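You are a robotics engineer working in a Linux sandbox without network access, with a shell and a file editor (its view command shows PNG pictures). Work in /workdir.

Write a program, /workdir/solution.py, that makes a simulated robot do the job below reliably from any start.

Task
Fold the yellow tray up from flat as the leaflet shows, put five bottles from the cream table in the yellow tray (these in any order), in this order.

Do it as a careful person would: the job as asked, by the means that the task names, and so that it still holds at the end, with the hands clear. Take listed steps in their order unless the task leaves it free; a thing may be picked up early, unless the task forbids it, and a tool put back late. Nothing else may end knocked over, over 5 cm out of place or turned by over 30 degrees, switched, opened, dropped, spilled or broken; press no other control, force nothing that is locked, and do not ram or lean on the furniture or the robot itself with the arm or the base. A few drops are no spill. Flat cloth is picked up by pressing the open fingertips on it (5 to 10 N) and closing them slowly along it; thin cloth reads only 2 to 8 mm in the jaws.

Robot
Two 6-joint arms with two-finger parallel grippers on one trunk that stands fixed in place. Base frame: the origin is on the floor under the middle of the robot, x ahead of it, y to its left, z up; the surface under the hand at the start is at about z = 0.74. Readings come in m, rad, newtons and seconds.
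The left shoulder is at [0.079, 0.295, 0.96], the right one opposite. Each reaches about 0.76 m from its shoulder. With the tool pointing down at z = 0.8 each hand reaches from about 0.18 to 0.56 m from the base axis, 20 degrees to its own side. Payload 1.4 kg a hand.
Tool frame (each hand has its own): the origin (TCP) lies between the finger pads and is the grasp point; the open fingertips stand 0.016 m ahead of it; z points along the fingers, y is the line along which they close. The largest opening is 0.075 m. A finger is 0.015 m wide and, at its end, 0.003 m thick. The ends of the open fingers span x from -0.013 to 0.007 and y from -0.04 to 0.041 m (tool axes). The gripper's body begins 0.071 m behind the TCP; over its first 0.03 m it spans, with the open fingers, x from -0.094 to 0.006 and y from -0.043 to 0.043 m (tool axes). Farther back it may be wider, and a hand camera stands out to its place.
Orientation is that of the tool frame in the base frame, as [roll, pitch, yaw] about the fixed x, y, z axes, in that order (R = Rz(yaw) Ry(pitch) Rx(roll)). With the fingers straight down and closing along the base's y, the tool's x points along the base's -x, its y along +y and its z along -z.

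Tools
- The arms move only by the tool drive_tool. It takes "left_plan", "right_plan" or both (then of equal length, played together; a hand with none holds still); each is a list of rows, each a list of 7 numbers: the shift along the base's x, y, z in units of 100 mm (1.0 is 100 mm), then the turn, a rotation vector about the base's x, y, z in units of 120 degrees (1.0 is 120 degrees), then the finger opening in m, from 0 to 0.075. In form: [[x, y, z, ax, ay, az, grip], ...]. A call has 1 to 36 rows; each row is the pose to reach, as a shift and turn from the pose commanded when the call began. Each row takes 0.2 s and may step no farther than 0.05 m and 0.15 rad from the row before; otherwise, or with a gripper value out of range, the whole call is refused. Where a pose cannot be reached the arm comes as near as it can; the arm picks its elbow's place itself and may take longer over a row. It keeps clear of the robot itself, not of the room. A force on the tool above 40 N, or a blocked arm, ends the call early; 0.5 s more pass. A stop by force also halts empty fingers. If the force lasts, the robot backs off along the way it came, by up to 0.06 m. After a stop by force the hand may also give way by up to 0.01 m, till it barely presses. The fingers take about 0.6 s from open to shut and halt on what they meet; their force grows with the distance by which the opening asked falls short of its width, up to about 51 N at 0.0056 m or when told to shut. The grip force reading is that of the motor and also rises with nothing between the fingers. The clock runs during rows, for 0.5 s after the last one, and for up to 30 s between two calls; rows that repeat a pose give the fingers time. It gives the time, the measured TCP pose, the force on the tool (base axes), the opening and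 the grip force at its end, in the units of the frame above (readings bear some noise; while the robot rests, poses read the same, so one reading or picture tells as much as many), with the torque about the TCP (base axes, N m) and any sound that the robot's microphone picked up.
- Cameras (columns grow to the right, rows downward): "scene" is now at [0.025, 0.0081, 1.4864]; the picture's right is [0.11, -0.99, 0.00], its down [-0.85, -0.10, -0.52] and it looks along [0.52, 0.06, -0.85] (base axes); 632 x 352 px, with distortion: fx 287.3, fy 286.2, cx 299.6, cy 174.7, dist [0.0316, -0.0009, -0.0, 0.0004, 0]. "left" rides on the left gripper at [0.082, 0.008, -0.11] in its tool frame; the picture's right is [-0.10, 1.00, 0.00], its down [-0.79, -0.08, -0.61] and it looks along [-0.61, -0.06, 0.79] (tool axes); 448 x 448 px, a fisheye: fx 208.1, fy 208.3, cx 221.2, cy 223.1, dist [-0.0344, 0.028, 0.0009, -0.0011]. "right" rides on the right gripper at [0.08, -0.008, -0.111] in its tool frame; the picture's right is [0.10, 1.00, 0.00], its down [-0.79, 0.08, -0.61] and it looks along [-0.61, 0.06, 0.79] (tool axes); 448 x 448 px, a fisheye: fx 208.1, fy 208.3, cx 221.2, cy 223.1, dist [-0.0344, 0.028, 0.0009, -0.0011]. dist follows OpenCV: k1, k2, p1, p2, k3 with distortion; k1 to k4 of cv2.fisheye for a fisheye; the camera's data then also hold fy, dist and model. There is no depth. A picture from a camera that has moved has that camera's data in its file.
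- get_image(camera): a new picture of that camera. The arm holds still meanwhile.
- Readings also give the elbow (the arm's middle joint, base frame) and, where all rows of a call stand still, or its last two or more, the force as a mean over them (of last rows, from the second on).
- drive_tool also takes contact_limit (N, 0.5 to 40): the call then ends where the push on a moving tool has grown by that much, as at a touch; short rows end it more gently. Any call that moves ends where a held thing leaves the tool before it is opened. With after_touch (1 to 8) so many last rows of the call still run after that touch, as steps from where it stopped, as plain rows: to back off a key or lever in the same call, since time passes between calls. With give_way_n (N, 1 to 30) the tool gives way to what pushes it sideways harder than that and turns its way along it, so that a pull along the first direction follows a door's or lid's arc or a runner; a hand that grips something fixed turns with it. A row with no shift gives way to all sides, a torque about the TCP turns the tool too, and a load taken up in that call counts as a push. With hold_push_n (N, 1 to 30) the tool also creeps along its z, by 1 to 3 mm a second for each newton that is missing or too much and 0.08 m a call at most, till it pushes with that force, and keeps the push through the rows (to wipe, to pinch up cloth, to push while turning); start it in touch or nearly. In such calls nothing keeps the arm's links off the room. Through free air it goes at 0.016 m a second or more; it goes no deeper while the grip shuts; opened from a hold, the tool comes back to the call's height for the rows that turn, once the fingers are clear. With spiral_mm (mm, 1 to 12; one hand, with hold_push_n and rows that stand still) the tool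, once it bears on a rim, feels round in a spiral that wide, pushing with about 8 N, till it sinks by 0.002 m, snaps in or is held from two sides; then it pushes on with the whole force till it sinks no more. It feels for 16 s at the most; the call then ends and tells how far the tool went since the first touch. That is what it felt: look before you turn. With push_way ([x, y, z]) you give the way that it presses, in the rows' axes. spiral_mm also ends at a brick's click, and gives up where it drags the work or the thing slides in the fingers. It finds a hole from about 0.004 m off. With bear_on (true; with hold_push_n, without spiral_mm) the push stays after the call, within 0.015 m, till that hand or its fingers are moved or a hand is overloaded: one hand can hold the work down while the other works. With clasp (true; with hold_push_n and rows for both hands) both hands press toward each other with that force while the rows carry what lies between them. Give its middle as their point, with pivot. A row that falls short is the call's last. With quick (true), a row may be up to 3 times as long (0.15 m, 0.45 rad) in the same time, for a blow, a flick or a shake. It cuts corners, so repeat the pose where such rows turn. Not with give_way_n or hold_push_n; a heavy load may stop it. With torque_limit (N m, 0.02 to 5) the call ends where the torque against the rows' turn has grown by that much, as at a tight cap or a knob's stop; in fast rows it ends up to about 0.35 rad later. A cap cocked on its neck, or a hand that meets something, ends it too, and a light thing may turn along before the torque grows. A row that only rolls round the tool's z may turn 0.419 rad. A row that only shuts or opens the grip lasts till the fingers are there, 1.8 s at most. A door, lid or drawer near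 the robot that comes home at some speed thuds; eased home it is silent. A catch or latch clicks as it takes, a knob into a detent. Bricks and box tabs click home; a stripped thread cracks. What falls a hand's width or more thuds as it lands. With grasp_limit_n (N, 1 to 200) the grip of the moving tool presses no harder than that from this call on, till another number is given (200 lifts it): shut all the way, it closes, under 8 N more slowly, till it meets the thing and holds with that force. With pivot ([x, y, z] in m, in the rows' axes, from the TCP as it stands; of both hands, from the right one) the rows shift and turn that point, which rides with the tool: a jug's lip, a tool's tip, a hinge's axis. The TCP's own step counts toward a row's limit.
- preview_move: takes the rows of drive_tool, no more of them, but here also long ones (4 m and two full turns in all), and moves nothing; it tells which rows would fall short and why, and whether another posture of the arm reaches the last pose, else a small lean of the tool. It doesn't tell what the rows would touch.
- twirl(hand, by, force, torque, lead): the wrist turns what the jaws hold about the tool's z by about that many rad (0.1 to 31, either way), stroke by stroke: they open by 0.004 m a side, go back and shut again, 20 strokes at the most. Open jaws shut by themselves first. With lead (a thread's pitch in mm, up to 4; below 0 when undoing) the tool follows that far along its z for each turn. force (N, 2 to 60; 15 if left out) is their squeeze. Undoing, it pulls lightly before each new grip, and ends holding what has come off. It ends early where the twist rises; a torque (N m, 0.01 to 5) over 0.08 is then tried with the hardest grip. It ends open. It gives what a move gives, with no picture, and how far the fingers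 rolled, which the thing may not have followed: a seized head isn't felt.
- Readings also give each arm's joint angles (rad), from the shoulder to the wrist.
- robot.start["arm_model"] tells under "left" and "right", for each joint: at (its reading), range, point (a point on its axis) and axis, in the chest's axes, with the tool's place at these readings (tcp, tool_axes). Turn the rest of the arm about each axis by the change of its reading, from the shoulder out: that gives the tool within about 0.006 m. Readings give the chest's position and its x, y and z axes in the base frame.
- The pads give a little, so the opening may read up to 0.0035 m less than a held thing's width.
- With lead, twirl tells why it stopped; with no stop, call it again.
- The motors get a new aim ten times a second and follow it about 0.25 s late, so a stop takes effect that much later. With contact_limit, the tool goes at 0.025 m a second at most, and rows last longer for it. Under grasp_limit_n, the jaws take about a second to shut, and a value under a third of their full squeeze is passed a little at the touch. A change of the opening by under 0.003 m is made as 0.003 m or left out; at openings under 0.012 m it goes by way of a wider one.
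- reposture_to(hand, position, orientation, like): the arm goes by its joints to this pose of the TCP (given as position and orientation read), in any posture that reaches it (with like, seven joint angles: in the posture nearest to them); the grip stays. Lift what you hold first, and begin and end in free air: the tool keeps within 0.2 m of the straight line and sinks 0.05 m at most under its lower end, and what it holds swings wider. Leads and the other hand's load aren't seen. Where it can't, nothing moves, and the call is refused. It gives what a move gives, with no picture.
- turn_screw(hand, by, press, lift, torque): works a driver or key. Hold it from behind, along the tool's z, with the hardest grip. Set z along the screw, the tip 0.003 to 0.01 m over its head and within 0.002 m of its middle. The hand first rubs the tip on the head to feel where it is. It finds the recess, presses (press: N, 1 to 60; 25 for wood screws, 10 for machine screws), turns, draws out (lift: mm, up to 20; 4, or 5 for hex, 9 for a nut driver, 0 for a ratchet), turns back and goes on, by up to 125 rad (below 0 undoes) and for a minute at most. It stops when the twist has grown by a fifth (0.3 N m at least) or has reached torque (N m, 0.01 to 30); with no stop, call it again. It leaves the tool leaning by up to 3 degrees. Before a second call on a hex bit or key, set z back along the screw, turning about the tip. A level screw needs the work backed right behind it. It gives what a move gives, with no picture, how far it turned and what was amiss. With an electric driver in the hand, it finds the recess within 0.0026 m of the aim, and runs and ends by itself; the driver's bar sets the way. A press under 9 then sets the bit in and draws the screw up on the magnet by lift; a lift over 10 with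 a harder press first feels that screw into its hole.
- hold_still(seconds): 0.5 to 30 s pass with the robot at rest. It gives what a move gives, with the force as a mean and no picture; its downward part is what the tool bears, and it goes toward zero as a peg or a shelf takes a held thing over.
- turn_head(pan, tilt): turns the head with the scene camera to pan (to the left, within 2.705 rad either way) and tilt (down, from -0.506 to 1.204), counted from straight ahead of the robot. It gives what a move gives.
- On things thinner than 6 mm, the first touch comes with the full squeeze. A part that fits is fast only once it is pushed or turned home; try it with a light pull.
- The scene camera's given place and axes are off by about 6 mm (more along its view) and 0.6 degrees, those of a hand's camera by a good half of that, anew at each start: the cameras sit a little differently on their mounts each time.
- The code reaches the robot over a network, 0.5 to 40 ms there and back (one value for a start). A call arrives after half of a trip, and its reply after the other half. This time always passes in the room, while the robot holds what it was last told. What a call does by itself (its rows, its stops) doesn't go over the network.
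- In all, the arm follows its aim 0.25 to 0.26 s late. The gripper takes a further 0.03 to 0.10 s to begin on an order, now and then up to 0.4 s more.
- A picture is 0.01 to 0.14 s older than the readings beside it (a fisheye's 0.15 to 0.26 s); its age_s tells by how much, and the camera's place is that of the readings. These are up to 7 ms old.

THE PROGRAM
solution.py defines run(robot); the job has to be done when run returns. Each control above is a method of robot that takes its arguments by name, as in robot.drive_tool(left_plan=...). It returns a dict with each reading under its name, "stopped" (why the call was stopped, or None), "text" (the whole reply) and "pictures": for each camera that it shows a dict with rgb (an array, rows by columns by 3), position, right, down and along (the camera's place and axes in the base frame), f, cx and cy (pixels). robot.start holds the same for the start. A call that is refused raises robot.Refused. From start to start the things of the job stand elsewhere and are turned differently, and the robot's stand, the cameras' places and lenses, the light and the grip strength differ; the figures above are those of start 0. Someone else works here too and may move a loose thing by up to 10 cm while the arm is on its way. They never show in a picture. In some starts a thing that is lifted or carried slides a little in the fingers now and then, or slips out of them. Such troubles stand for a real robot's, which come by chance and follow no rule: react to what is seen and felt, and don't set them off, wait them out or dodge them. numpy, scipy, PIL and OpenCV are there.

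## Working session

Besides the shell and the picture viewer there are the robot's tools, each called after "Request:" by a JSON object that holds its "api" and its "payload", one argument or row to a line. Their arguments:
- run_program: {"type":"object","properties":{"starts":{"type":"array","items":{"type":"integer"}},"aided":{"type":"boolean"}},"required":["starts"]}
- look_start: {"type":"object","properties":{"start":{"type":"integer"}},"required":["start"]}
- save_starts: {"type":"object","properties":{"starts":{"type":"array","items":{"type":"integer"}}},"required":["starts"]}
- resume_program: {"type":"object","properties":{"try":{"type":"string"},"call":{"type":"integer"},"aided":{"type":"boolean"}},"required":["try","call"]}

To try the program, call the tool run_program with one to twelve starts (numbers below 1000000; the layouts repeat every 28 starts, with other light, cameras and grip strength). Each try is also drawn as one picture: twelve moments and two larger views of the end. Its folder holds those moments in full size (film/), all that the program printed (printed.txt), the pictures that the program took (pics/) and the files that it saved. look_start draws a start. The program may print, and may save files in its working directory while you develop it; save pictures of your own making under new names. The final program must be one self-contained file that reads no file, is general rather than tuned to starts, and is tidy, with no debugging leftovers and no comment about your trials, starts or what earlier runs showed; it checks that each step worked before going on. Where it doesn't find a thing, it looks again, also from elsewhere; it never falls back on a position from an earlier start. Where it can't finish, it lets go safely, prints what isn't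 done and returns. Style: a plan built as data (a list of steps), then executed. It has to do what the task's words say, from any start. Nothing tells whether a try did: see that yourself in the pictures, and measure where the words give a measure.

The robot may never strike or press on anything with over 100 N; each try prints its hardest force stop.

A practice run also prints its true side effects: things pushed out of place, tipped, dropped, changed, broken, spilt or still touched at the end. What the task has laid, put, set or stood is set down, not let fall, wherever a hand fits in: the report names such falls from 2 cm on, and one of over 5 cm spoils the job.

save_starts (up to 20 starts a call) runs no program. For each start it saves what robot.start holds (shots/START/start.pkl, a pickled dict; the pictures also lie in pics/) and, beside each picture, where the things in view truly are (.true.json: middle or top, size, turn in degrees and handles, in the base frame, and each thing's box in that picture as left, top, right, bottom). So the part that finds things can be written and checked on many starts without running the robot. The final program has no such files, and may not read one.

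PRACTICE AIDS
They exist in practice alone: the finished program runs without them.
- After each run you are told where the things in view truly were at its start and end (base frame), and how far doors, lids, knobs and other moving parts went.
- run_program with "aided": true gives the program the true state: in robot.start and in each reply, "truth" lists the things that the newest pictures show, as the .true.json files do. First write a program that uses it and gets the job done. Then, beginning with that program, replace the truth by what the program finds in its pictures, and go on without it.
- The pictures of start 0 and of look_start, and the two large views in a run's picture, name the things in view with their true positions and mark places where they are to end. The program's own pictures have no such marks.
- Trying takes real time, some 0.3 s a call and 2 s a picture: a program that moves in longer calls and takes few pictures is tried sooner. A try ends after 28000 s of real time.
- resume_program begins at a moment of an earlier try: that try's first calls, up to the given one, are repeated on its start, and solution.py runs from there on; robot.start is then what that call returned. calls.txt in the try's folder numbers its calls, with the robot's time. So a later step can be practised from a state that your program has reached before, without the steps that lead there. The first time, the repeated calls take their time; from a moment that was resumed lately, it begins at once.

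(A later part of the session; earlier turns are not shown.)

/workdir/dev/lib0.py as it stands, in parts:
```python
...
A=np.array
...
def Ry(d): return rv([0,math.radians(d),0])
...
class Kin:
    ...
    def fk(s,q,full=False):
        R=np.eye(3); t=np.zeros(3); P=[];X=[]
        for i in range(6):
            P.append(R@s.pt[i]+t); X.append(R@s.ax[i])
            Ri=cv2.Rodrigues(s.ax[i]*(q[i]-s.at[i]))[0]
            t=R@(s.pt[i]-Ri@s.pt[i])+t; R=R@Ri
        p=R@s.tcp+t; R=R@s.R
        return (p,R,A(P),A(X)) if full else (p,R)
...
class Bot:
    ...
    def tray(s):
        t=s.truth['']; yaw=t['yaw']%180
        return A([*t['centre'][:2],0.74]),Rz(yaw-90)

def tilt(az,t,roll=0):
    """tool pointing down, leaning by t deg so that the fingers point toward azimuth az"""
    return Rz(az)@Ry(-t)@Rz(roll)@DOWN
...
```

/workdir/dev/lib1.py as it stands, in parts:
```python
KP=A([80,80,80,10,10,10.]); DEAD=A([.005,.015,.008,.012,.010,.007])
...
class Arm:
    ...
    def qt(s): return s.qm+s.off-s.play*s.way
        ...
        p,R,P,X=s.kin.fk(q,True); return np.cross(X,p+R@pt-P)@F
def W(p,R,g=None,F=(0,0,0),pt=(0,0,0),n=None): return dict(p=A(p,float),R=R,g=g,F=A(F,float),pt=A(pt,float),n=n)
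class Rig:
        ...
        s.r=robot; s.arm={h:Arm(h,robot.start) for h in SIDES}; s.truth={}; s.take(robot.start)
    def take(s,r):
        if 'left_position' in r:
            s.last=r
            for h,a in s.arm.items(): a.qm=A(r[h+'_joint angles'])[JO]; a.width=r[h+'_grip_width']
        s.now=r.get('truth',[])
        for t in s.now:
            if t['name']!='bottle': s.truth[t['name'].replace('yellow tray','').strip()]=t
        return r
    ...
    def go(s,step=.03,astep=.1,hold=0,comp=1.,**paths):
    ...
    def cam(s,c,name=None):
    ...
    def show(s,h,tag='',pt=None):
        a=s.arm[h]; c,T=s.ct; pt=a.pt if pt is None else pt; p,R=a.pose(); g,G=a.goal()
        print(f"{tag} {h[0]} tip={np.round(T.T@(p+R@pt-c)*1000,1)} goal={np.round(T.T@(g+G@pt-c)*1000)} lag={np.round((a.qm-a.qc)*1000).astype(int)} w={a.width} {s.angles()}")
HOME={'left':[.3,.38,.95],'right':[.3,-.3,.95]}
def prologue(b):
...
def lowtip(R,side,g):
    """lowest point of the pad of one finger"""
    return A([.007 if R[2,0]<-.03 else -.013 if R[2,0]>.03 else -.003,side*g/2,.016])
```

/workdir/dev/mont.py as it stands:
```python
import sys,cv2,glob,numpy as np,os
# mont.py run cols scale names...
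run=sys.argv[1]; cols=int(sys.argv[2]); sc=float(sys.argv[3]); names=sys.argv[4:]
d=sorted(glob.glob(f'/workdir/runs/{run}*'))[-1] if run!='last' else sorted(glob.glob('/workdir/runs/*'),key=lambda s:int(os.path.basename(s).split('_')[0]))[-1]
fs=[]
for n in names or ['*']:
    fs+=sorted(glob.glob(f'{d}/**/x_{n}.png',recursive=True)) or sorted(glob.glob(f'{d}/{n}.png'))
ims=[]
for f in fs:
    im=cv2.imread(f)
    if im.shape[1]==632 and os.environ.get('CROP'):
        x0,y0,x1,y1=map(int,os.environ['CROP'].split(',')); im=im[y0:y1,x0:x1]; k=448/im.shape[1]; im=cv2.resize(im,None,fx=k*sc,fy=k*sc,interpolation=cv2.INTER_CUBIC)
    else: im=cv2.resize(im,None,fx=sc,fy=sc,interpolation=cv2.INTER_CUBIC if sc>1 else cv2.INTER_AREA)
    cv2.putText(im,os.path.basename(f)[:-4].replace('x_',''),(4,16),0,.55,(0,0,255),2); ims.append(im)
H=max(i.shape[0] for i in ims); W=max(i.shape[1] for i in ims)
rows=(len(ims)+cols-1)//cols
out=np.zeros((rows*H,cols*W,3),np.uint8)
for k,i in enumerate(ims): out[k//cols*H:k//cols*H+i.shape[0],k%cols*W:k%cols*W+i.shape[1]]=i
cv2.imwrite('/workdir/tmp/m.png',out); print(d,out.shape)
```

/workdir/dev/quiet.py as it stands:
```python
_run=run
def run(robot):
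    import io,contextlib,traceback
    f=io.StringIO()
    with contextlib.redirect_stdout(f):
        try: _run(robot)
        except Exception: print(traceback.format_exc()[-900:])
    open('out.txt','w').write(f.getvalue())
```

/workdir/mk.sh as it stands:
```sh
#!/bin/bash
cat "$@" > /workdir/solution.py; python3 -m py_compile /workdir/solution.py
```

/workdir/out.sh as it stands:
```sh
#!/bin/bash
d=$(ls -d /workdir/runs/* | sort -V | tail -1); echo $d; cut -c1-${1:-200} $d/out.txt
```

```bash
cd /workdir; ./out.sh; CROP=150,60,470,300 python3 dev/mont.py last 4 0.9 l1 l2 m115 m95 m68 s3 l4 s4
```

```text
/workdir/runs/012_start19
left off [-13.   8. -24.  55.  11. -53.] play [5. 3. 1. 4. 4. 9.] mount [ 3.5  4.  -0.7  1.6  0.9 -0.5] rms [0.6 0.7 0.7 0.5 0.3 0.8]
right off [12. -2.  8. -6. 48. 55.] play [4. 3. 6. 6. 5. 7.] mount [-0.6  0.2 -0.1  1.   0.9  0.2] rms [0.2 0.3 0.4 0.3 0.4 0.4]
 r tip=[  9.4 -48.6  19.8] goal=[ 10. -50.  20.] lag=[ -3 -13 -10  13   8   6] w=0.0  | [0.431, 0.049, 0.741] 98.0 t0
 r tip=[  7.6 -50.8   1.8] goal=[ 10. -50.   3.] lag=[ -3 -86 -45 -51 -27   3] w=0.0  | [0.431, 0.049, 0.741] 98.0 t0
 l tip=[-125.6   53.7   19.4] goal=[-125.   55.   20.] lag=[ -2 -11 -11  11   8   7] w=0.075  | [0.431, 0.049, 0.741] 98.0 t0
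 l tip=[-126.5   55.     9.3] goal=[-125.   55.   10.] lag=[ -2 -11 -11  18   9   7] w=0.075  | [0.431, 0.049, 0.741] 98.0 t0
 l tip=[-126.4   54.9    4.9] goal=[-125.   55.    5.] lag=[ -2 -12 -12  20   9   7] w=0.0748  | [0.431, 0.049, 0.741] 98.0 t0
 l tip=[-126.4   54.9    4.9] goal=[-125.   55.    2.] lag=[ -2 -22 -14  32   9   7] w=0.075  | [0.431, 0.049, 0.741] 98.0 t0
 l tip=[-126.4   55.6    4.2] goal=[-125.   55.    0.] lag=[ -4 -27 -14  38   8   7] w=0.075  | [0.431, 0.049, 0.741] 98.0 t0
 l tip=[-126.3   55.7    4.2] goal=[-125.   55.   -2.] lag=[ -4 -34 -15  45   9   7] w=0.075  | [0.431, 0.049, 0.741] 98.0 t0
seen tip [-125.8191   58.526     4.2139]
 l tip=[-122.8   55.     4.3] goal=[-120.   55.   -1.] lag=[ -1 -32 -15  45   6   8] w=0.0648  | [0.431, 0.049, 0.741] 98.0 t0
 l tip=[-119.3   55.6    4.6] goal=[-115.   55.   -1.] lag=[ -2 -32 -13  47   1   8] w=0.0548  | [0.431, 0.049, 0.741] 98.0 t0
 l tip=[-117.1   56.     4.2] goal=[-110.   55.    0.] lag=[ -2 -30 -11  50  -8  10] w=0.0448  | [0.431, 0.049, 0.741] 98.0 t0
 l tip=[-116.7   56.6    3.7] goal=[-117.   55.    0.] lag=[ -3   6   1  72 -45   4] w=0.045  | [0.431, 0.049, 0.741] 98.0 t0
 l tip=[-115.1   55.4    4.6] goal=[-117.   55.    4.] lag=[  0  17  10  28 -38   2] w=0.0448  | [0.431, 0.049, 0.741] 98.0 t0
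 l tip=[-110.4   54.2   10.6] goal=[-116.   55.    9.] lag=[  5  16  17  19 -23   6] w=0.0448 bw=1 | [0.431, 0.049, 0.741] 98.0 t0
 l tip=[-101.    48.5   18.1] goal=[-115.   55.   14.] lag=[  3  16  10  -7 -18   9] w=0.0448 bw=1 | [0.431, 0.049, 0.741] 98.0 t0
 l tip=[-94.8  49.1  26.4] goal=[-111.   55.   22.] lag=[  3  14  13 -15  -5   5] w=0.0448 bw=1 | [0.431, 0.049, 0.741] 98.0 t0
 l tip=[-88.6  49.1  33.2] goal=[-105.   55.   28.] lag=[  6  12  12 -12   3   8] w=0.0448 bw=1 | [0.431, 0.049, 0.741] 98.0 t0
 l tip=[-80.   51.8  33.7] goal=[-95.  55.  30.] lag=[  4 -15  14  -5   0   0] w=0.0446 bw=1 | [0.431, 0.049, 0.741] 98.0 t0
 l tip=[-79.5  53.4  35.3] goal=[-85.  55.  30.] lag=[ 16 -27  20  26  -9  -3] w=0.0442 bw=1 | [0.431, 0.049, 0.741] 98.0 t0
 l tip=[-78.2  55.7  37. ] goal=[-75.  55.  30.] lag=[ 20 -39  26  57 -28 -19] w=0.0442 bw=1 | [0.431, 0.049, 0.741] 98.0 t0
 l tip=[-77.4  56.6  38.5] goal=[-68.  55.  30.] lag=[ 23 -43  23  86 -42 -29] w=0.0438 bw=1 | [0.431, 0.049, 0.741] 98.0 t0
 l tip=[-105.5   56.9   42.7] goal=[-105.   55.   42.] lag=[ -8  12  -7  20 -13 -16] w=0.075 bw=1 | [0.434, 0.048, 0.741] 98.0 t0
 r tip=[  9.7 -51.8   1.1] goal=[ 10. -50.   3.] lag=[-17 -82 -43 -64 -53  12] w=0.0 bw=1 | [0.434, 0.048, 0.741] 98.0 t0
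/workdir/runs/012_start19 (806, 1612, 3)
```

```bash
cd /workdir; python3 - <<'E'
import cv2,numpy as np
d='runs/012_start19/'
a=[cv2.resize(cv2.imread(d+f'x_{n}.png')[140:290,110:260],None,fx=3,fy=3,interpolation=cv2.INTER_CUBIC) for n in ('l1','l2','m115')]
a.append(cv2.resize(cv2.imread(d+'x_s3.png')[90:240,210:360],None,fx=3,fy=3,interpolation=cv2.INTER_CUBIC))
cv2.imwrite('tmp/m.png',np.hstack(a))
E
```

```text
(no output)
```

View /workdir/tmp/m.png

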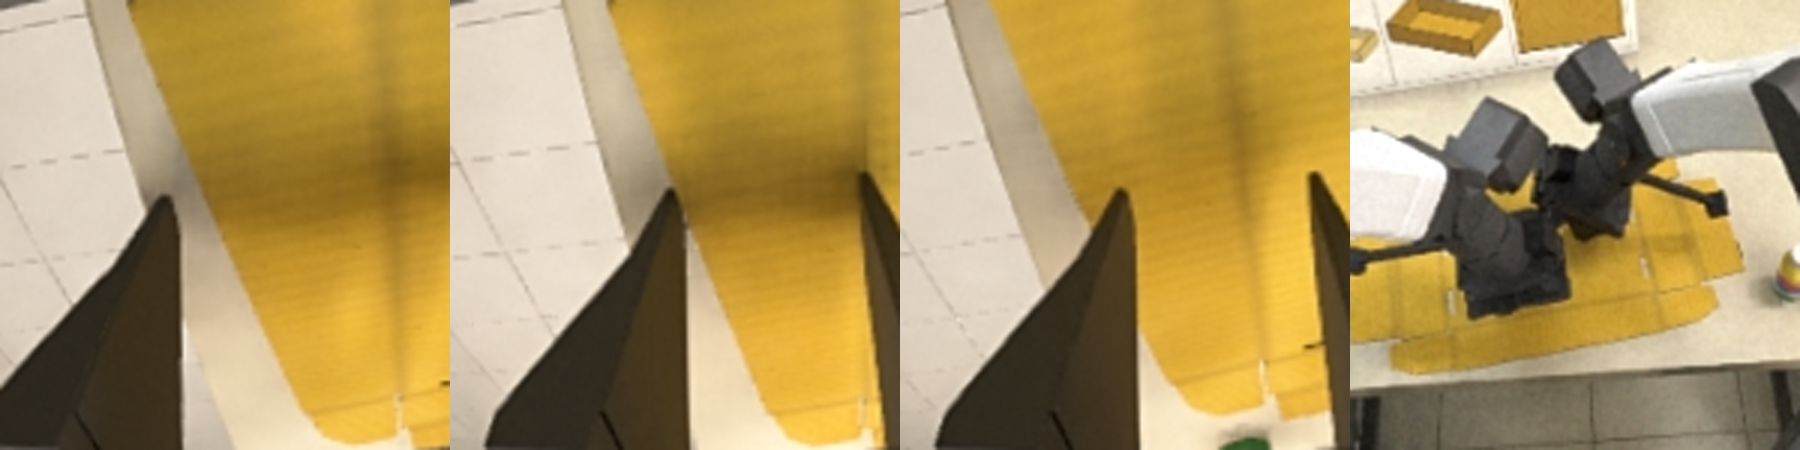

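```bash
cd /workdir; cat > dev/e7.py <<'E'
def run(robot):
    b=Rig(robot); c,T=prologue(b); L,Rr=b.arm['left'],b.arm['right']
    P=lambda x,y,z:c+T@A([x,y,z])*.001
    RR=T@tilt(75,35); Rr.pt=pr=lowtip(RR,0,0)
    b.go(right=[W(P(45,-30,100),RR,0,pt=pr),W(P(45,-30,20),RR,0,pt=pr)])
    b.go(right=[W(P(45,-30,3),RR,0,pt=pr),W(P(45,-30,3),RR,0,F=[0,0,-18],pt=pr,n=3)],step=.005); b.show('right')
    ang=lambda:b.truth['back wall']['now']
    for k,(lean,side,f) in enumerate([(8,18,5),(8,0,5),(30,10,4),(45,5,4),(45,5,7)]):
        c,T=b.tray(); b.ct=c,T; print('--',lean,side,f)
        RL=T@Ry(-lean)@tilt(-90,side); sd=-np.sign((T.T@RL)[0,1]); L.pt=pl=lowtip(RL,sd,.075); y=30
        b.go(left=[W(P(-121,y,60),RL,.075,pt=pl),W(P(-121,y,15),RL,.075,pt=pl)])
        b.go(left=W(P(-121,y,1),RL,.075,pt=pl),step=.003); b.show('left')
        b.go(left=W(P(-118,y,1),RL,F=T@[f,0,-1],pt=pl,n=4)); b.show('left')
        F=T@[f,0,0]
        for x,z in [(-117,4),(-117,7),(-116,11),(-115,16)]:
            b.go(left=W(P(x,y,z),RL,F=F,pt=pl),step=.002); b.show('left')
        b.cam('left',f'l{k}')
        if ang()>8: break
        b.go(left=W(P(-121,y,60),RL,.075,pt=pl))
    for x,z in [(-111,22),(-105,28),(-95,30),(-85,30),(-75,30),(-68,30)]:
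        b.go(left=W(P(x,y,z),RL,F=F*.3,pt=pl),step=.003); b.show('left')
        if x in (-95,-68): b.cam('left',f'm{-x}')
    b.cam('scene','s3')
    b.go(left=W(P(-120,y,30),RL,.075,pt=pl)); b.show('left')
    b.take(robot.hold_still(seconds=5)); b.show('right')
    b.cam('left','l9'); b.cam('scene','s4')
E
./mk.sh dev/lib0.py dev/cam0.py dev/fit0.py dev/lib1.py dev/e7.py dev/quiet.py
```

```text
(no output)
```

Request:
{"api": "run_program", "payload": {
  "starts": [19],
  "aided": true
}}

```text
start 19: the program ran to its end; ended at 62 s after 40 calls; force stops 0; side effects: stall tray is still touched; picture: runs/013_start19/film.png
truly, at the start (base frame, m): yellow tray middle [0.431, 0.049, 0.741], turned 98.0 degrees; bottle middle [0.46, 0.326, 0.778], turned -20.0 degrees; yellow tray inside top [0.427, 0.049, 0.743], turned 98.0 degrees; bottle middle [0.596, 0.3, 0.778], turned 58.0 degrees; bottle middle [0.374, -0.218, 0.778], turned 150.0 degrees; bottle middle [0.341, 0.332, 0.778], turned -94.0 degrees; bottle middle [0.428, -0.296, 0.778], turned -58.0 degrees; yellow tray left back ear middle [0.359, -0.103, 0.741], turned to 0.0 degrees (shut 90.0, open 0.0); yellow tray right back ear middle [0.321, 0.176, 0.741], turned to 0.0 degrees (shut 90.0, open 0.0); yellow tray right wall top middle [0.408, 0.212, 0.741], turned to 0.0 degrees (shut 90.0, open 0.0); yellow tray right inner wall middle [0.405, 0.239, 0.741], turned to 0.0 degrees (shut 90.0, open 0.0); yellow tray right outer wall middle [0.412, 0.185, 0.741], turned to 0.0 degrees (shut 90.0, open 0.0); yellow tray back wall middle [0.338, 0.036, 0.741], turned to 0.0 degrees (shut 90.0, open 0.0); yellow tray left outer wall middle [0.449, -0.087, 0.741],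 turned to 0.0 degrees (shut 90.0, open 0.0); yellow tray left wall top middle [0.453, -0.114, 0.741], turned to 0.0 degrees (shut 90.0, open 0.0); yellow tray left inner wall middle [0.457, -0.141, 0.741], turned to 0.0 degrees (shut 90.0, open 0.0)
truly, at the end (base frame, m): yellow tray middle [0.432, 0.05, 0.741], turned 97.0 degrees; yellow tray inside top [0.428, 0.049, 0.743], turned 97.0 degrees; bottle middle [0.596, 0.3, 0.778], turned 58.0 degrees; bottle middle [0.374, -0.218, 0.778], turned 150.0 degrees; bottle middle [0.341, 0.332, 0.778], turned -94.0 degrees; bottle middle [0.428, -0.296, 0.778], turned -58.0 degrees; yellow tray back wall middle [0.339, 0.038, 0.742], turned to 0.9 degrees (shut 90.0, open 0.0); yellow tray front wall middle [0.524, 0.062, 0.742], turned to 0.1 degrees (shut 90.0, open 0.0); yellow tray left outer wall middle [0.449, -0.087, 0.742], turned to 0.1 degrees (shut 90.0, open 0.0); yellow tray right back ear middle [0.322, 0.177, 0.742], turned to 0.0 degrees (shut 90.0, open 0.0); yellow tray left front ear middle [0.541, -0.078, 0.742], turned to 0.0 degrees (shut 90.0, open 0.0); yellow tray left wall top middle [0.453, -0.114, 0.742], turned to -0.0 degrees (shut 90.0, open 0.0); yellow tray right outer wall middle [0.414, 0.186, 0.742], turned to 0.0 degrees (shut 90.0, open 0.0); yellow tray right wall top middle [0.41, 0.213, 0.742], turned to -0.0 degrees (shut 90.0, open 0.0); yellow tray left inner wall middle [0.456, -0.141, 0.742], turned to -0.0 degrees (shut 90.0, open 0.0); yellow tray left back ear middle [0.359, -0.102, 0.742], turned to 0.0 degrees (shut 90.0, open 0.0)
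truly, parts that move: yellow tray left back ear turns from 90 (shut) to 0 (open) degrees: 0 at the start, 0 to 0 on the way, 0 at the end; yellow tray right back ear turns from 90 (shut) to 0 (open) degrees: 0 at the start, 0 to 0 on the way, 0 at the end; yellow tray right wall top turns from 90 (shut) to 0 (open) degrees: 0 at the start, 0 to 0 on the way, -0 at the end; yellow tray right inner wall turns from 90 (shut) to 0 (open) degrees: 0 at the start, 0 to 0 on the way, 0 at the end; yellow tray right outer wall turns from 90 (shut) to 0 (open) degrees: 0 at the start, 0 to 0 on the way, 0 at the end; yellow tray back wall turns from 90 (shut) to 0 (open) degrees: 0 at the start, 0 to 4.3 on the way, 0.9 at the end; yellow tray left outer wall turns from 90 (shut) to 0 (open) degrees: 0 at the start, 0 to 0.1 on the way, 0.1 at the end; yellow tray left wall top turns from 90 (shut) to 0 (open) degrees: 0 at the start, 0 to 0 on the way, -0 at the end
```

```bash
cd /workdir; ./out.sh
```

```text
/workdir/runs/013_start19
left off [-14.  12. -23.  54.  10. -58.] play [5. 3. 1. 3. 3. 7.] mount [ 2.   2.8 -2.1  0.9  0.4 -0.4] rms [0.6 0.7 0.5 0.7 0.7 1.7]
right off [ 12.  -6.  14. -11.  45.  53.] play [4. 4. 4. 5. 5. 5.] mount [-0.9  0.3  0.2  0.4  1.4  0.2] rms [0.4 0.4 0.5 0.6 0.5 0.4]
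 r tip=[ 40.2 -31.7   0.3] goal=[ 45. -30.   3.] lag=[  -2 -129  -69 -101  -65    3] w=0.0  | [0.431, 0.049, 0.741] 98.0 t0
-- 8 18 5
 l tip=[-122.3   29.9    3.8] goal=[-121.   30.    1.] lag=[ -3 -23 -10  25   7   5] w=0.0748  | [0.431, 0.049, 0.741] 98.0 t0
 l tip=[-115.3   30.7    3.6] goal=[-118.   30.    1.] lag=[ 21 -20  26  77 -52  28] w=0.075  | [0.431, 0.049, 0.741] 98.0 t0
 l tip=[-115.6   31.2    4.1] goal=[-117.   30.    4.] lag=[ 19  23  26  74 -57  29] w=0.075 bw=1 | [0.431, 0.049, 0.741] 98.0 t0
 l tip=[-115.    31.7    4.1] goal=[-117.   30.    7.] lag=[ 17  32  29  63 -57  27] w=0.075 bw=1 | [0.431, 0.049, 0.741] 98.0 t0
 l tip=[-115.    32.2    6.8] goal=[-116.   30.   11.] lag=[ 18  34  31  61 -56  29] w=0.075 bw=4 | [0.432, 0.05, 0.741] 97.0 t0
 l tip=[-89.1  22.9  23.2] goal=[-115.   30.   16.] lag=[  4  17   9  24 -20  14] w=0.075 bw=1 | [0.432, 0.05, 0.741] 97.0 t0
-- 8 0 5
   note: ['left hand out of reach, approached as far as the arm can: row 6 (row 6: the arm would meet the other arm; short by 0.015 m and 0.0 rad)']
Traceback (most recent call last):
  File "solution.py", line 318, in run
    try: _run(robot)
         ~~~~^^^^^^^
  File "solution.py", line 297, in run
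    b.go(left=[W(P(-121,y,60),RL,.075,pt=pl),W(P(-121,y,15),RL,.075,pt=pl)])
    ~~~~^^^^^^^^^^^^^^^^^^^^^^^^^^^^^^^^^^^^^^^^^^^^^^^^^^^^^^^^^^^^^^^^^^^^
  File "solution.py", line 232, in go
    return s.send(rows,**kw)
           ~~~~~~^^^^^^^^^^^
  File "solution.py", line 248, in send
    if 'out of reach' in r['text'] or r['stopped']: raise RuntimeError('stopped')
                                                    ^^^^^^^^^^^^^^^^^^^^^^^^^^^^^
RuntimeError: stopped
```

```bash
cd /workdir; python3 - <<'E'
s=open('dev/lib1.py').read()
s=s.replace("def W(p,R","""    def felt(s,pt):
        p,R,P,X=s.kin.fk(s.qt(),True); J=np.cross(X,p+R@pt-P); w=1/(KP*DEAD)
        return np.linalg.lstsq(J*w[:,None],(KP*(s.qc-s.qm-DEAD*s.way))*w,rcond=None)[0]
def W(p,R""",1).replace("lag={np.round((a.qm-a.qc)*1000).astype(int)}","F={np.round(T.T@a.felt(pt),1)}")
open('dev/lib1.py','w').write(s)
E
cat > dev/e8.py <<'E'
def run(robot):
    b=Rig(robot); c,T=prologue(b); L,Rr=b.arm['left'],b.arm['right']
    P=lambda x,y,z:c+T@A([x,y,z])*.001
    RR=T@tilt(75,35); Rr.pt=pr=lowtip(RR,0,0)
    b.go(right=[W(P(0,0,100),RR,0,pt=pr),W(P(0,0,20),RR,0,pt=pr)])
    b.go(right=[W(P(0,0,3),RR,0,pt=pr),W(P(0,0,3),RR,0,F=[0,0,-5],pt=pr,n=3)],step=.005); b.show('right')
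    for x in (-10,-20,-30,-40,-50):
        b.go(right=W(P(x,0,3),RR,0,F=T@[-1.5,0,-5],pt=pr),step=.004); b.show('right')
    b.go(right=W(P(-50,0,25),RR,0,pt=pr)); c,T=b.tray(); b.ct=c,T
    b.go(right=[W(P(20,-75,20),RR,0,pt=pr)])
    b.go(right=[W(P(20,-75,3),RR,0,pt=pr),W(P(20,-75,3),RR,0,F=[0,0,-15],pt=pr,n=3)],step=.005); b.show('right')
    RL=T@Ry(-30)@tilt(-90,15); sd=-np.sign((T.T@RL)[0,1]); L.pt=pl=lowtip(RL,sd,.075); y=70
    b.go(left=[W(P(-135,y,60),RL,.075,pt=pl),W(P(-135,y,-15),RL,.075,pt=pl)],step=.015); b.show('left')
    b.cam('left','l0')
    for x,z in [(-122,-13),(-118,-10),(-116,-6),(-114,-2),(-112,2),(-110,6),(-106,12),(-100,18),(-94,22),(-110,15),(-125,10),(-94,22),(-85,26),(-75,28),(-68,28),(-90,28),(-110,28),(-68,28),(-55,28),(-45,25),(-38,20),(-70,28),(-90,28)]:
        b.go(left=W(P(x,y,z),RL,pt=pl),step=.004); b.show('left')
        if x in (-100,-38,-90): b.cam('left',f'm{-x}')
    b.cam('scene','s3')
    for i in range(3): b.take(robot.hold_still(seconds=10)); b.show('right')
E
./mk.sh dev/lib0.py dev/cam0.py dev/fit0.py dev/lib1.py dev/e8.py dev/quiet.py
```

```text
(no output)
```

Request:
{"api": "run_program", "payload": {
  "starts": [19],
  "aided": true
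}}

```text
start 19: the program ran to its end; ended at 126 s after 71 calls; force stops 0; side effects: stall tray is still touched; picture: runs/014_start19/film.png
truly, at the start (base frame, m): yellow tray middle [0.431, 0.049, 0.741], turned 98.0 degrees; bottle middle [0.46, 0.326, 0.778], turned -20.0 degrees; yellow tray inside top [0.427, 0.049, 0.743], turned 98.0 degrees; bottle middle [0.596, 0.3, 0.778], turned 58.0 degrees; bottle middle [0.374, -0.218, 0.778], turned 150.0 degrees; bottle middle [0.341, 0.332, 0.778], turned -94.0 degrees; bottle middle [0.428, -0.296, 0.778], turned -58.0 degrees; yellow tray left back ear middle [0.359, -0.103, 0.741], turned to 0.0 degrees (shut 90.0, open 0.0); yellow tray right back ear middle [0.321, 0.176, 0.741], turned to 0.0 degrees (shut 90.0, open 0.0); yellow tray right wall top middle [0.408, 0.212, 0.741], turned to 0.0 degrees (shut 90.0, open 0.0); yellow tray right inner wall middle [0.405, 0.239, 0.741], turned to 0.0 degrees (shut 90.0, open 0.0); yellow tray right outer wall middle [0.412, 0.185, 0.741], turned to 0.0 degrees (shut 90.0, open 0.0); yellow tray back wall middle [0.338, 0.036, 0.741], turned to 0.0 degrees (shut 90.0, open 0.0); yellow tray left outer wall middle [0.449, -0.087, 0.741], turned to 0.0 degrees (shut 90.0, open 0.0); yellow tray left wall top middle [0.453, -0.114, 0.741], turned to 0.0 degrees (shut 90.0, open 0.0); yellow tray left inner wall middle [0.457, -0.141, 0.741], turned to 0.0 degrees (shut 90.0, open 0.0)
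truly, at the end (base frame, m): yellow tray middle [0.404, 0.045, 0.741], turned 97.0 degrees; bottle middle [0.46, 0.326, 0.778], turned -20.0 degrees; yellow tray inside top [0.4, 0.044, 0.743], turned 97.0 degrees; bottle middle [0.596, 0.3, 0.778], turned 58.0 degrees; bottle middle [0.374, -0.218, 0.778], turned 150.0 degrees; bottle middle [0.341, 0.332, 0.778], turned -94.0 degrees; bottle middle [0.428, -0.296, 0.778], turned -58.0 degrees; yellow tray left outer wall middle [0.42, -0.092, 0.742], turned to 0.0 degrees (shut 90.0, open 0.0); yellow tray left wall top middle [0.423, -0.119, 0.742], turned to -0.0 degrees (shut 90.0, open 0.0); yellow tray back wall middle [0.311, 0.034, 0.742], turned to 1.0 degrees (shut 90.0, open 0.0); yellow tray right back ear middle [0.296, 0.173, 0.742], turned to -0.0 degrees (shut 90.0, open 0.0); yellow tray left front ear middle [0.512, -0.084, 0.742], turned to 0.0 degrees (shut 90.0, open 0.0); yellow tray front wall middle [0.496, 0.056, 0.742], turned to 0.0 degrees (shut 90.0, open 0.0); yellow tray right outer wall middle [0.387, 0.181, 0.742], turned to 0.0 degrees (shut 90.0, open 0.0); yellow tray left inner wall middle [0.426, -0.145, 0.742], turned to -0.0 degrees (shut 90.0, open 0.0); yellow tray left back ear middle [0.329, -0.105, 0.742], turned to 0.0 degrees (shut 90.0, open 0.0)
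truly, parts that move: yellow tray left back ear turns from 90 (shut) to 0 (open) degrees: 0 at the start, 0 to 0 on the way, 0 at the end; yellow tray right back ear turns from 90 (shut) to 0 (open) degrees: 0 at the start, 0 to 0 on the way, -0 at the end; yellow tray right wall top turns from 90 (shut) to 0 (open) degrees: 0 at the start, 0 to 0 on the way, -0 at the end; yellow tray right inner wall turns from 90 (shut) to 0 (open) degrees: 0 at the start, 0 to 0 on the way, 0 at the end; yellow tray right outer wall turns from 90 (shut) to 0 (open) degrees: 0 at the start, 0 to 0 on the way, 0 at the end; yellow tray back wall turns from 90 (shut) to 0 (open) degrees: 0 at the start, 0 to 4 on the way, 1 at the end; yellow tray left outer wall turns from 90 (shut) to 0 (open) degrees: 0 at the start, 0 to 0 on the way, 0 at the end; yellow tray left wall top turns from 90 (shut) to 0 (open) degrees: 0 at the start, 0 to 0 on the way, -0 at the end
```

```bash
cd /workdir; ./out.sh
```

```text
/workdir/runs/014_start19
left off [-14.   8. -20.  53.   7. -54.] play [ 5.  4.  3.  4.  5. 11.] mount [ 2.3  4.1 -1.2  0.5  0.5 -0.5] rms [0.9 0.8 0.8 0.6 0.4 1. ]
right off [13. -3.  8. -5. 46. 52.] play [5. 4. 5. 5. 5. 5.] mount [-0.3  0.4  0.4 -0.2  1.4  0.2] rms [0.2 0.3 0.4 0.4 0.5 0.3]
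 r tip=[-1.8  0.3  3.8] goal=[-0. -0.  3.] F=[-0.3 -0.6 -3.6] w=0.0  | [0.431, 0.049, 0.741] 98.0 t0
 r tip=[-9.6  0.1  1.3] goal=[-10.  -0.   3.] F=[-1.9 -0.4 -4. ] w=0.0  | [0.427, 0.048, 0.741] 98.0 t0
 r tip=[-17.2  -1.    1.1] goal=[-20.  -0.   3.] F=[-2.2 -0.3 -3.9] w=0.0  | [0.423, 0.047, 0.741] 98.0 t0
 r tip=[-28.2  -1.4   1.4] goal=[-30.  -0.   3.] F=[-2.  -0.2 -4.1] w=0.0  | [0.415, 0.046, 0.741] 98.0 t0
 r tip=[-38.7  -2.9   1.5] goal=[-40.  -0.   3.] F=[-1.9  0.2 -4.6] w=0.0  | [0.407, 0.044, 0.741] 98.0 t0
 r tip=[-44.9  -2.3   2. ] goal=[-50.  -0.   3.] F=[-2.   0.4 -5.3] w=0.0  | [0.403, 0.044, 0.741] 98.0 t0
 r tip=[ 18.1 -77.9   0.4] goal=[ 20. -75.   3.] F=[ -0.2   0.1 -14.5] w=0.0  | [0.401, 0.043, 0.741] 98.0 t0
 l tip=[-136.4   71.7  -16.4] goal=[-135.   70.  -15.] F=[ 0.8 -0.3 -2.2] w=0.075  | [0.401, 0.043, 0.741] 98.0 t0
 l tip=[-121.5   69.4  -14.4] goal=[-122.   70.  -13.] F=[-1.1  0.6  2.3] w=0.075  | [0.401, 0.043, 0.741] 98.0 t0
 l tip=[-117.1   70.2   -9. ] goal=[-118.   70.  -10.] F=[-0.1 -0.1  0.4] w=0.075  | [0.401, 0.043, 0.741] 98.0 t0
 l tip=[-116.1   70.5   -6.2] goal=[-116.   70.   -6.] F=[ 0.  -0.1  0.3] w=0.075  | [0.401, 0.043, 0.741] 98.0 t0
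 l tip=[-116.5   70.5   -3. ] goal=[-114.   70.   -2.] F=[ 0.6 -0.   0.2] w=0.075 bw=1 | [0.401, 0.044, 0.741] 98.0 t0
 l tip=[-117.4   71.7   -1.1] goal=[-112.   70.    2.] F=[0.5 0.3 2. ] w=0.075 bw=2 | [0.401, 0.044, 0.741] 98.0 t0
 l tip=[-117.6   73.4    1.2] goal=[-110.   70.    6.] F=[0.6 0.3 2.2] w=0.075 bw=3 | [0.402, 0.044, 0.741] 98.0 t0
 l tip=[-117.1   75.4    5.4] goal=[-106.   70.   12.] F=[1.5 0.1 1.5] w=0.075 bw=4 | [0.403, 0.044, 0.741] 97.0 t0
 l tip=[-104.9   69.3   17.4] goal=[-100.   70.   18.] F=[ 1.4  0.1 -0.5] w=0.075 bw=1 | [0.404, 0.045, 0.741] 97.0 t0
 l tip=[-95.3  67.4  23.5] goal=[-94.  70.  22.] F=[ 0.9  0.1 -0.6] w=0.075 bw=1 | [0.404, 0.045, 0.741] 97.0 t0
 l tip=[-110.8   72.6   12.5] goal=[-110.   70.   15.] F=[-1.8  0.5  4.1] w=0.075 bw=1 | [0.404, 0.045, 0.741] 97.0 t0
 l tip=[-125.8   72.4    7.5] goal=[-125.   70.   10.] F=[-0.8  0.1  1.9] w=0.075 bw=1 | [0.404, 0.045, 0.741] 97.0 t0
 l tip=[-92.8  69.7  22.9] goal=[-94.  70.  22.] F=[-1.3  0.5  2.9] w=0.075 bw=1 | [0.404, 0.045, 0.741] 97.0 t0
 l tip=[-83.8  70.7  26.7] goal=[-85.  70.  26.] F=[-1.5  0.4  3.6] w=0.075 bw=1 | [0.404, 0.045, 0.741] 97.0 t0
 l tip=[-76.5  72.5  25.8] goal=[-75.  70.  28.] F=[-0.4  0.   1.3] w=0.075 bw=1 | [0.404, 0.045, 0.741] 97.0 t0
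 l tip=[-68.6  73.   25.2] goal=[-68.  70.  28.] F=[-0.9  0.   1.9] w=0.075 bw=1 | [0.404, 0.045, 0.741] 97.0 t0
 l tip=[-91.6  72.6  26.4] goal=[-90.  70.  28.] F=[ 0.  -0.2  0.6] w=0.075 bw=1 | [0.404, 0.045, 0.741] 97.0 t0
 l tip=[-110.9   72.2   26.9] goal=[-110.   70.   28.] F=[ 0.1 -0.2  0.1] w=0.075 bw=1 | [0.404, 0.045, 0.741] 97.0 t0
 l tip=[-66.6  69.4  27.2] goal=[-68.  70.  28.] F=[-1.3  0.5  2.8] w=0.075 bw=1 | [0.404, 0.045, 0.741] 97.0 t0
 l tip=[-54.3  69.2  26.2] goal=[-55.  70.  28.] F=[-0.8  0.4  1.4] w=0.075 bw=1 | [0.404, 0.045, 0.741] 97.0 t0
 l tip=[-43.9  70.5  23.7] goal=[-45.  70.  25.] F=[-1.2  0.3  2.6] w=0.075 bw=1 | [0.404, 0.045, 0.741] 97.0 t0
 l tip=[-38.5  72.3  18.2] goal=[-38.  70.  20.] F=[-0.9  0.1  2.5] w=0.075 bw=1 | [0.404, 0.045, 0.741] 97.0 t0
 l tip=[-69.4  70.5  27.9] goal=[-70.  70.  28.] F=[-1.   0.2  2.3] w=0.075 bw=1 | [0.404, 0.045, 0.741] 97.0 t0
 l tip=[-89.8  71.8  27.8] goal=[-90.  70.  28.] F=[-0.7 -0.   1.7] w=0.075 bw=1 | [0.404, 0.045, 0.741] 97.0 t0
 r tip=[ 17.7 -76.3   0.2] goal=[ 20. -75.   3.] F=[ -0.2  -0.2 -14.7] w=0.0 bw=1 | [0.404, 0.045, 0.741] 97.0 t0
 r tip=[ 17.7 -76.3   0.2] goal=[ 20. -75.   3.] F=[ -0.2  -0.2 -14.7] w=0.0 bw=1 | [0.404, 0.045, 0.741] 97.0 t0
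 r tip=[ 17.5 -76.    0.3] goal=[ 20. -75.   3.] F=[ -0.2  -0.2 -14.8] w=0.0 bw=1 | [0.404, 0.045, 0.741] 97.0 t0
```

```bash
cd /workdir; python3 - <<'E'
s=open('dev/lib1.py').read()
s=s.replace("    def take(s,r):\n        if 'left_position' in r:\n            s.last=r","""    calls=-1
    def save(s,name):
        d={k:v for k,v in s.__dict__.items() if k!='r'}; pickle.dump(d,open(f'ck_{name}.pkl','wb')); print('CHECKPOINT',name,'call',s.calls)
    @staticmethod
    def load(robot,path):
        b=Rig.__new__(Rig); b.__dict__.update(pickle.load(open(path,'rb'))); b.r=robot; return b
    def take(s,r):
        s.calls+=1
        if 'left_position' in r:
            s.last=r""")
s=s.replace("pickle.dump(d,open(f'ck_","dumpobj(d,open(f'ck_").replace("pickle.load(open(path,'rb'))","loadobj(open(path,'rb'))")
s='''import sys,types
class _P(pickle.Pickler):
    def reducer_override(s,o):
        if not isinstance(o,type) and globals().get(type(o).__name__) is type(o) and type(o).__module__==__name__: return (dict,([('__cls__',type(o).__name__),*o.__dict__.items()],))
        return NotImplemented
def dumpobj(o,f): _P(f).dump(o); f.close()
def loadobj(f):
    def fix(o):
        if isinstance(o,dict):
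            d={k:fix(v) for k,v in o.items()}
            if '__cls__' in d: C=globals()[d.pop('__cls__')]; x=C.__new__(C); x.__dict__.update(d); return x
            return d
        if isinstance(o,list): return [fix(v) for v in o]
        return o
    return fix(pickle.load(f))
'''+s
open('dev/lib1.py','w').write(s)
E
cat > dev/e8.py <<'E'
def run(robot):
    b=Rig(robot); c,T=prologue(b); L,Rr=b.arm['left'],b.arm['right']; b.save('cal')
    P=lambda x,y,z:c+T@A([x,y,z])*.001
    RR=T@tilt(75,35); Rr.pt=pr=lowtip(RR,0,0)
    b.go(right=[W(P(0,0,100),RR,0,pt=pr),W(P(0,0,20),RR,0,pt=pr)])
    b.go(right=[W(P(0,0,3),RR,0,pt=pr),W(P(0,0,3),RR,0,F=[0,0,-5],pt=pr,n=3)],step=.005)
    b.go(right=W(P(-55,0,3),RR,0,F=T@[-1.5,0,-5],pt=pr),step=.004); b.show('right')
    b.go(right=W(P(-55,0,25),RR,0,pt=pr)); c,T=b.tray(); b.ct=c,T
    b.go(right=[W(P(-20,-75,20),RR,0,pt=pr)])
    b.go(right=[W(P(-20,-75,3),RR,0,pt=pr),W(P(-20,-75,3),RR,0,F=[0,0,-22],pt=pr,n=3)],step=.005); b.show('right')
    RL=T@Ry(-40)@tilt(-90,20); sd=-np.sign((T.T@RL)[0,1]); L.pt=pl=lowtip(RL,sd,.075); y=70
    b.go(left=[W(P(-135,y,60),RL,.075,pt=pl),W(P(-135,y,-20),RL,.075,pt=pl)],step=.015); b.show('left')
    b.cam('left','l0'); b.save('under')
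    for x,z in [(-110,-20),(-106,-16),(-103,-10),(-100,-4),(-97,2),(-94,8),(-91,14),(-88,20),(-105,10),(-88,20),(-80,26),(-70,30),(-60,30),(-80,30),(-100,30),(-60,30),(-50,30),(-40,28),(-30,24),(-60,30),(-90,30)]:
        b.go(left=W(P(x,y,z),RL,pt=pl),step=.004,comp=.6); b.show('left')
        if x in (-88,-30,-90): b.cam('left',f'm{-x}')
    b.cam('scene','s3')
    for i in range(2): b.take(robot.hold_still(seconds=15)); b.show('right')
E
./mk.sh dev/lib0.py dev/cam0.py dev/fit0.py dev/lib1.py dev/e8.py dev/quiet.py
```

```text
(no output)
```

Request:
{"api": "run_program", "payload": {
  "starts": [19],
  "aided": true
}}

```text
start 19: the program ran to its end; ended at 61 s after 35 calls; force stops 0; side effects: stall tray is still touched; picture: runs/015_start19/film.png
truly, at the start (base frame, m): yellow tray middle [0.431, 0.049, 0.741], turned 98.0 degrees; bottle middle [0.46, 0.326, 0.778], turned -20.0 degrees; yellow tray inside top [0.427, 0.049, 0.743], turned 98.0 degrees; bottle middle [0.596, 0.3, 0.778], turned 58.0 degrees; bottle middle [0.374, -0.218, 0.778], turned 150.0 degrees; bottle middle [0.341, 0.332, 0.778], turned -94.0 degrees; bottle middle [0.428, -0.296, 0.778], turned -58.0 degrees; yellow tray left back ear middle [0.359, -0.103, 0.741], turned to 0.0 degrees (shut 90.0, open 0.0); yellow tray right back ear middle [0.321, 0.176, 0.741], turned to 0.0 degrees (shut 90.0, open 0.0); yellow tray right wall top middle [0.408, 0.212, 0.741], turned to 0.0 degrees (shut 90.0, open 0.0); yellow tray right inner wall middle [0.405, 0.239, 0.741], turned to 0.0 degrees (shut 90.0, open 0.0); yellow tray right outer wall middle [0.412, 0.185, 0.741], turned to 0.0 degrees (shut 90.0, open 0.0); yellow tray back wall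 middle [0.338, 0.036, 0.741], turned to 0.0 degrees (shut 90.0, open 0.0); yellow tray left outer wall middle [0.449, -0.087, 0.741], turned to 0.0 degrees (shut 90.0, open 0.0); yellow tray left wall top middle [0.453, -0.114, 0.741], turned to 0.0 degrees (shut 90.0, open 0.0); yellow tray left inner wall middle [0.457, -0.141, 0.741], turned to 0.0 degrees (shut 90.0, open 0.0)
truly, at the end (base frame, m): yellow tray middle [0.397, 0.042, 0.741], turned 98.0 degrees; bottle middle [0.46, 0.326, 0.778], turned -20.0 degrees; yellow tray inside top [0.393, 0.041, 0.743], turned 98.0 degrees; bottle middle [0.596, 0.3, 0.778], turned 58.0 degrees; bottle middle [0.374, -0.218, 0.778], turned 150.0 degrees; bottle middle [0.428, -0.296, 0.778], turned -58.0 degrees; yellow tray left outer wall middle [0.416, -0.094, 0.741], turned to 0.0 degrees (shut 90.0, open 0.0); yellow tray right back ear middle [0.286, 0.168, 0.742], turned to 0.0 degrees (shut 90.0, open 0.0); yellow tray back wall middle [0.304, 0.029, 0.741], turned to 0.0 degrees (shut 90.0, open 0.0); yellow tray left wall top middle [0.42, -0.121, 0.742], turned to -0.0 degrees (shut 90.0, open 0.0); yellow tray left back ear middle [0.325, -0.11, 0.742], turned to 0.0 degrees (shut 90.0, open 0.0); yellow tray left inner wall middle [0.424, -0.148, 0.742], turned to -0.0 degrees (shut 90.0, open 0.0); yellow tray left front ear middle [0.507, -0.084, 0.742], turned to 0.0 degrees (shut 90.0, open 0.0); yellow tray right outer wall middle [0.377, 0.178, 0.742], turned to 0.0 degrees (shut 90.0, open 0.0); yellow tray front wall middle [0.489, 0.055, 0.742], turned to 0.0 degrees (shut 90.0, open 0.0); yellow tray right wall top middle [0.374, 0.205, 0.742], turned to -0.0 degrees (shut 90.0, open 0.0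)
truly, parts that move: yellow tray left back ear turns from 90 (shut) to 0 (open) degrees: 0 at the start, 0 to 0 on the way, 0 at the end; yellow tray right back ear turns from 90 (shut) to 0 (open) degrees: 0 at the start, 0 to 0 on the way, 0 at the end; yellow tray right wall top turns from 90 (shut) to 0 (open) degrees: 0 at the start, 0 to 0 on the way, -0 at the end; yellow tray right inner wall turns from 90 (shut) to 0 (open) degrees: 0 at the start, 0 to 0 on the way, 0 at the end; yellow tray right outer wall turns from 90 (shut) to 0 (open) degrees: 0 at the start, 0 to 0 on the way, 0 at the end; yellow tray back wall turns from 90 (shut) to 0 (open) degrees: 0 at the start, 0 to 0 on the way, 0 at the end; yellow tray left outer wall turns from 90 (shut) to 0 (open) degrees: 0 at the start, 0 to 0 on the way, 0 at the end; yellow tray left wall top turns from 90 (shut) to 0 (open) degrees: 0 at the start, 0 to 0 on the way, -0 at the end
```

```bash
cd /workdir; ./out.sh
```

```text
/workdir/runs/015_start19
left off [-11.  13. -28.  57.  11. -56.] play [6. 4. 2. 3. 3. 8.] mount [ 3.4  4.6 -1.5  3.1  0.1 -0.5] rms [0.9 0.5 0.5 0.5 0.5 1.1]
right off [13. -3. 11. -9. 46. 55.] play [4. 4. 5. 5. 4. 5.] mount [-0.3 -0.4 -0.2  0.1  1.5  0.5] rms [0.2 0.3 0.3 0.5 0.4 0.4]
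CHECKPOINT cal call 28
 r tip=[-53.1  -3.6   0.8] goal=[-55.  -0.   3.] F=[-2.4 -0.2 -3.1] w=0.0  | [0.397, 0.042, 0.741] 98.0 t0
 r tip=[-25.9 -81.3  -2.2] goal=[-20. -75.   3.] F=[ -0.4   0.2 -21.1] w=0.0  | [0.397, 0.042, 0.741] 98.0 t0
   note: ["left hand out of reach, approached as far as the arm can: row 25 (row 25: the arm would meet the robot's body; short by 0.012 m and 0.0 rad)"]
Traceback (most recent call last):
  File "solution.py", line 335, in run
    try: _run(robot)
         ~~~~^^^^^^^
  File "solution.py", line 323, in run
    b.go(left=[W(P(-135,y,60),RL,.075,pt=pl),W(P(-135,y,-20),RL,.075,pt=pl)],step=.015); b.show('left')
    ~~~~^^^^^^^^^^^^^^^^^^^^^^^^^^^^^^^^^^^^^^^^^^^^^^^^^^^^^^^^^^^^^^^^^^^^^^^^^^^^^^^
  File "solution.py", line 257, in go
    return s.send(rows,**kw)
           ~~~~~~^^^^^^^^^^^
  File "solution.py", line 273, in send
    if 'out of reach' in r['text'] or r['stopped']: raise RuntimeError('stopped')
                                                    ^^^^^^^^^^^^^^^^^^^^^^^^^^^^^
RuntimeError: stopped
```

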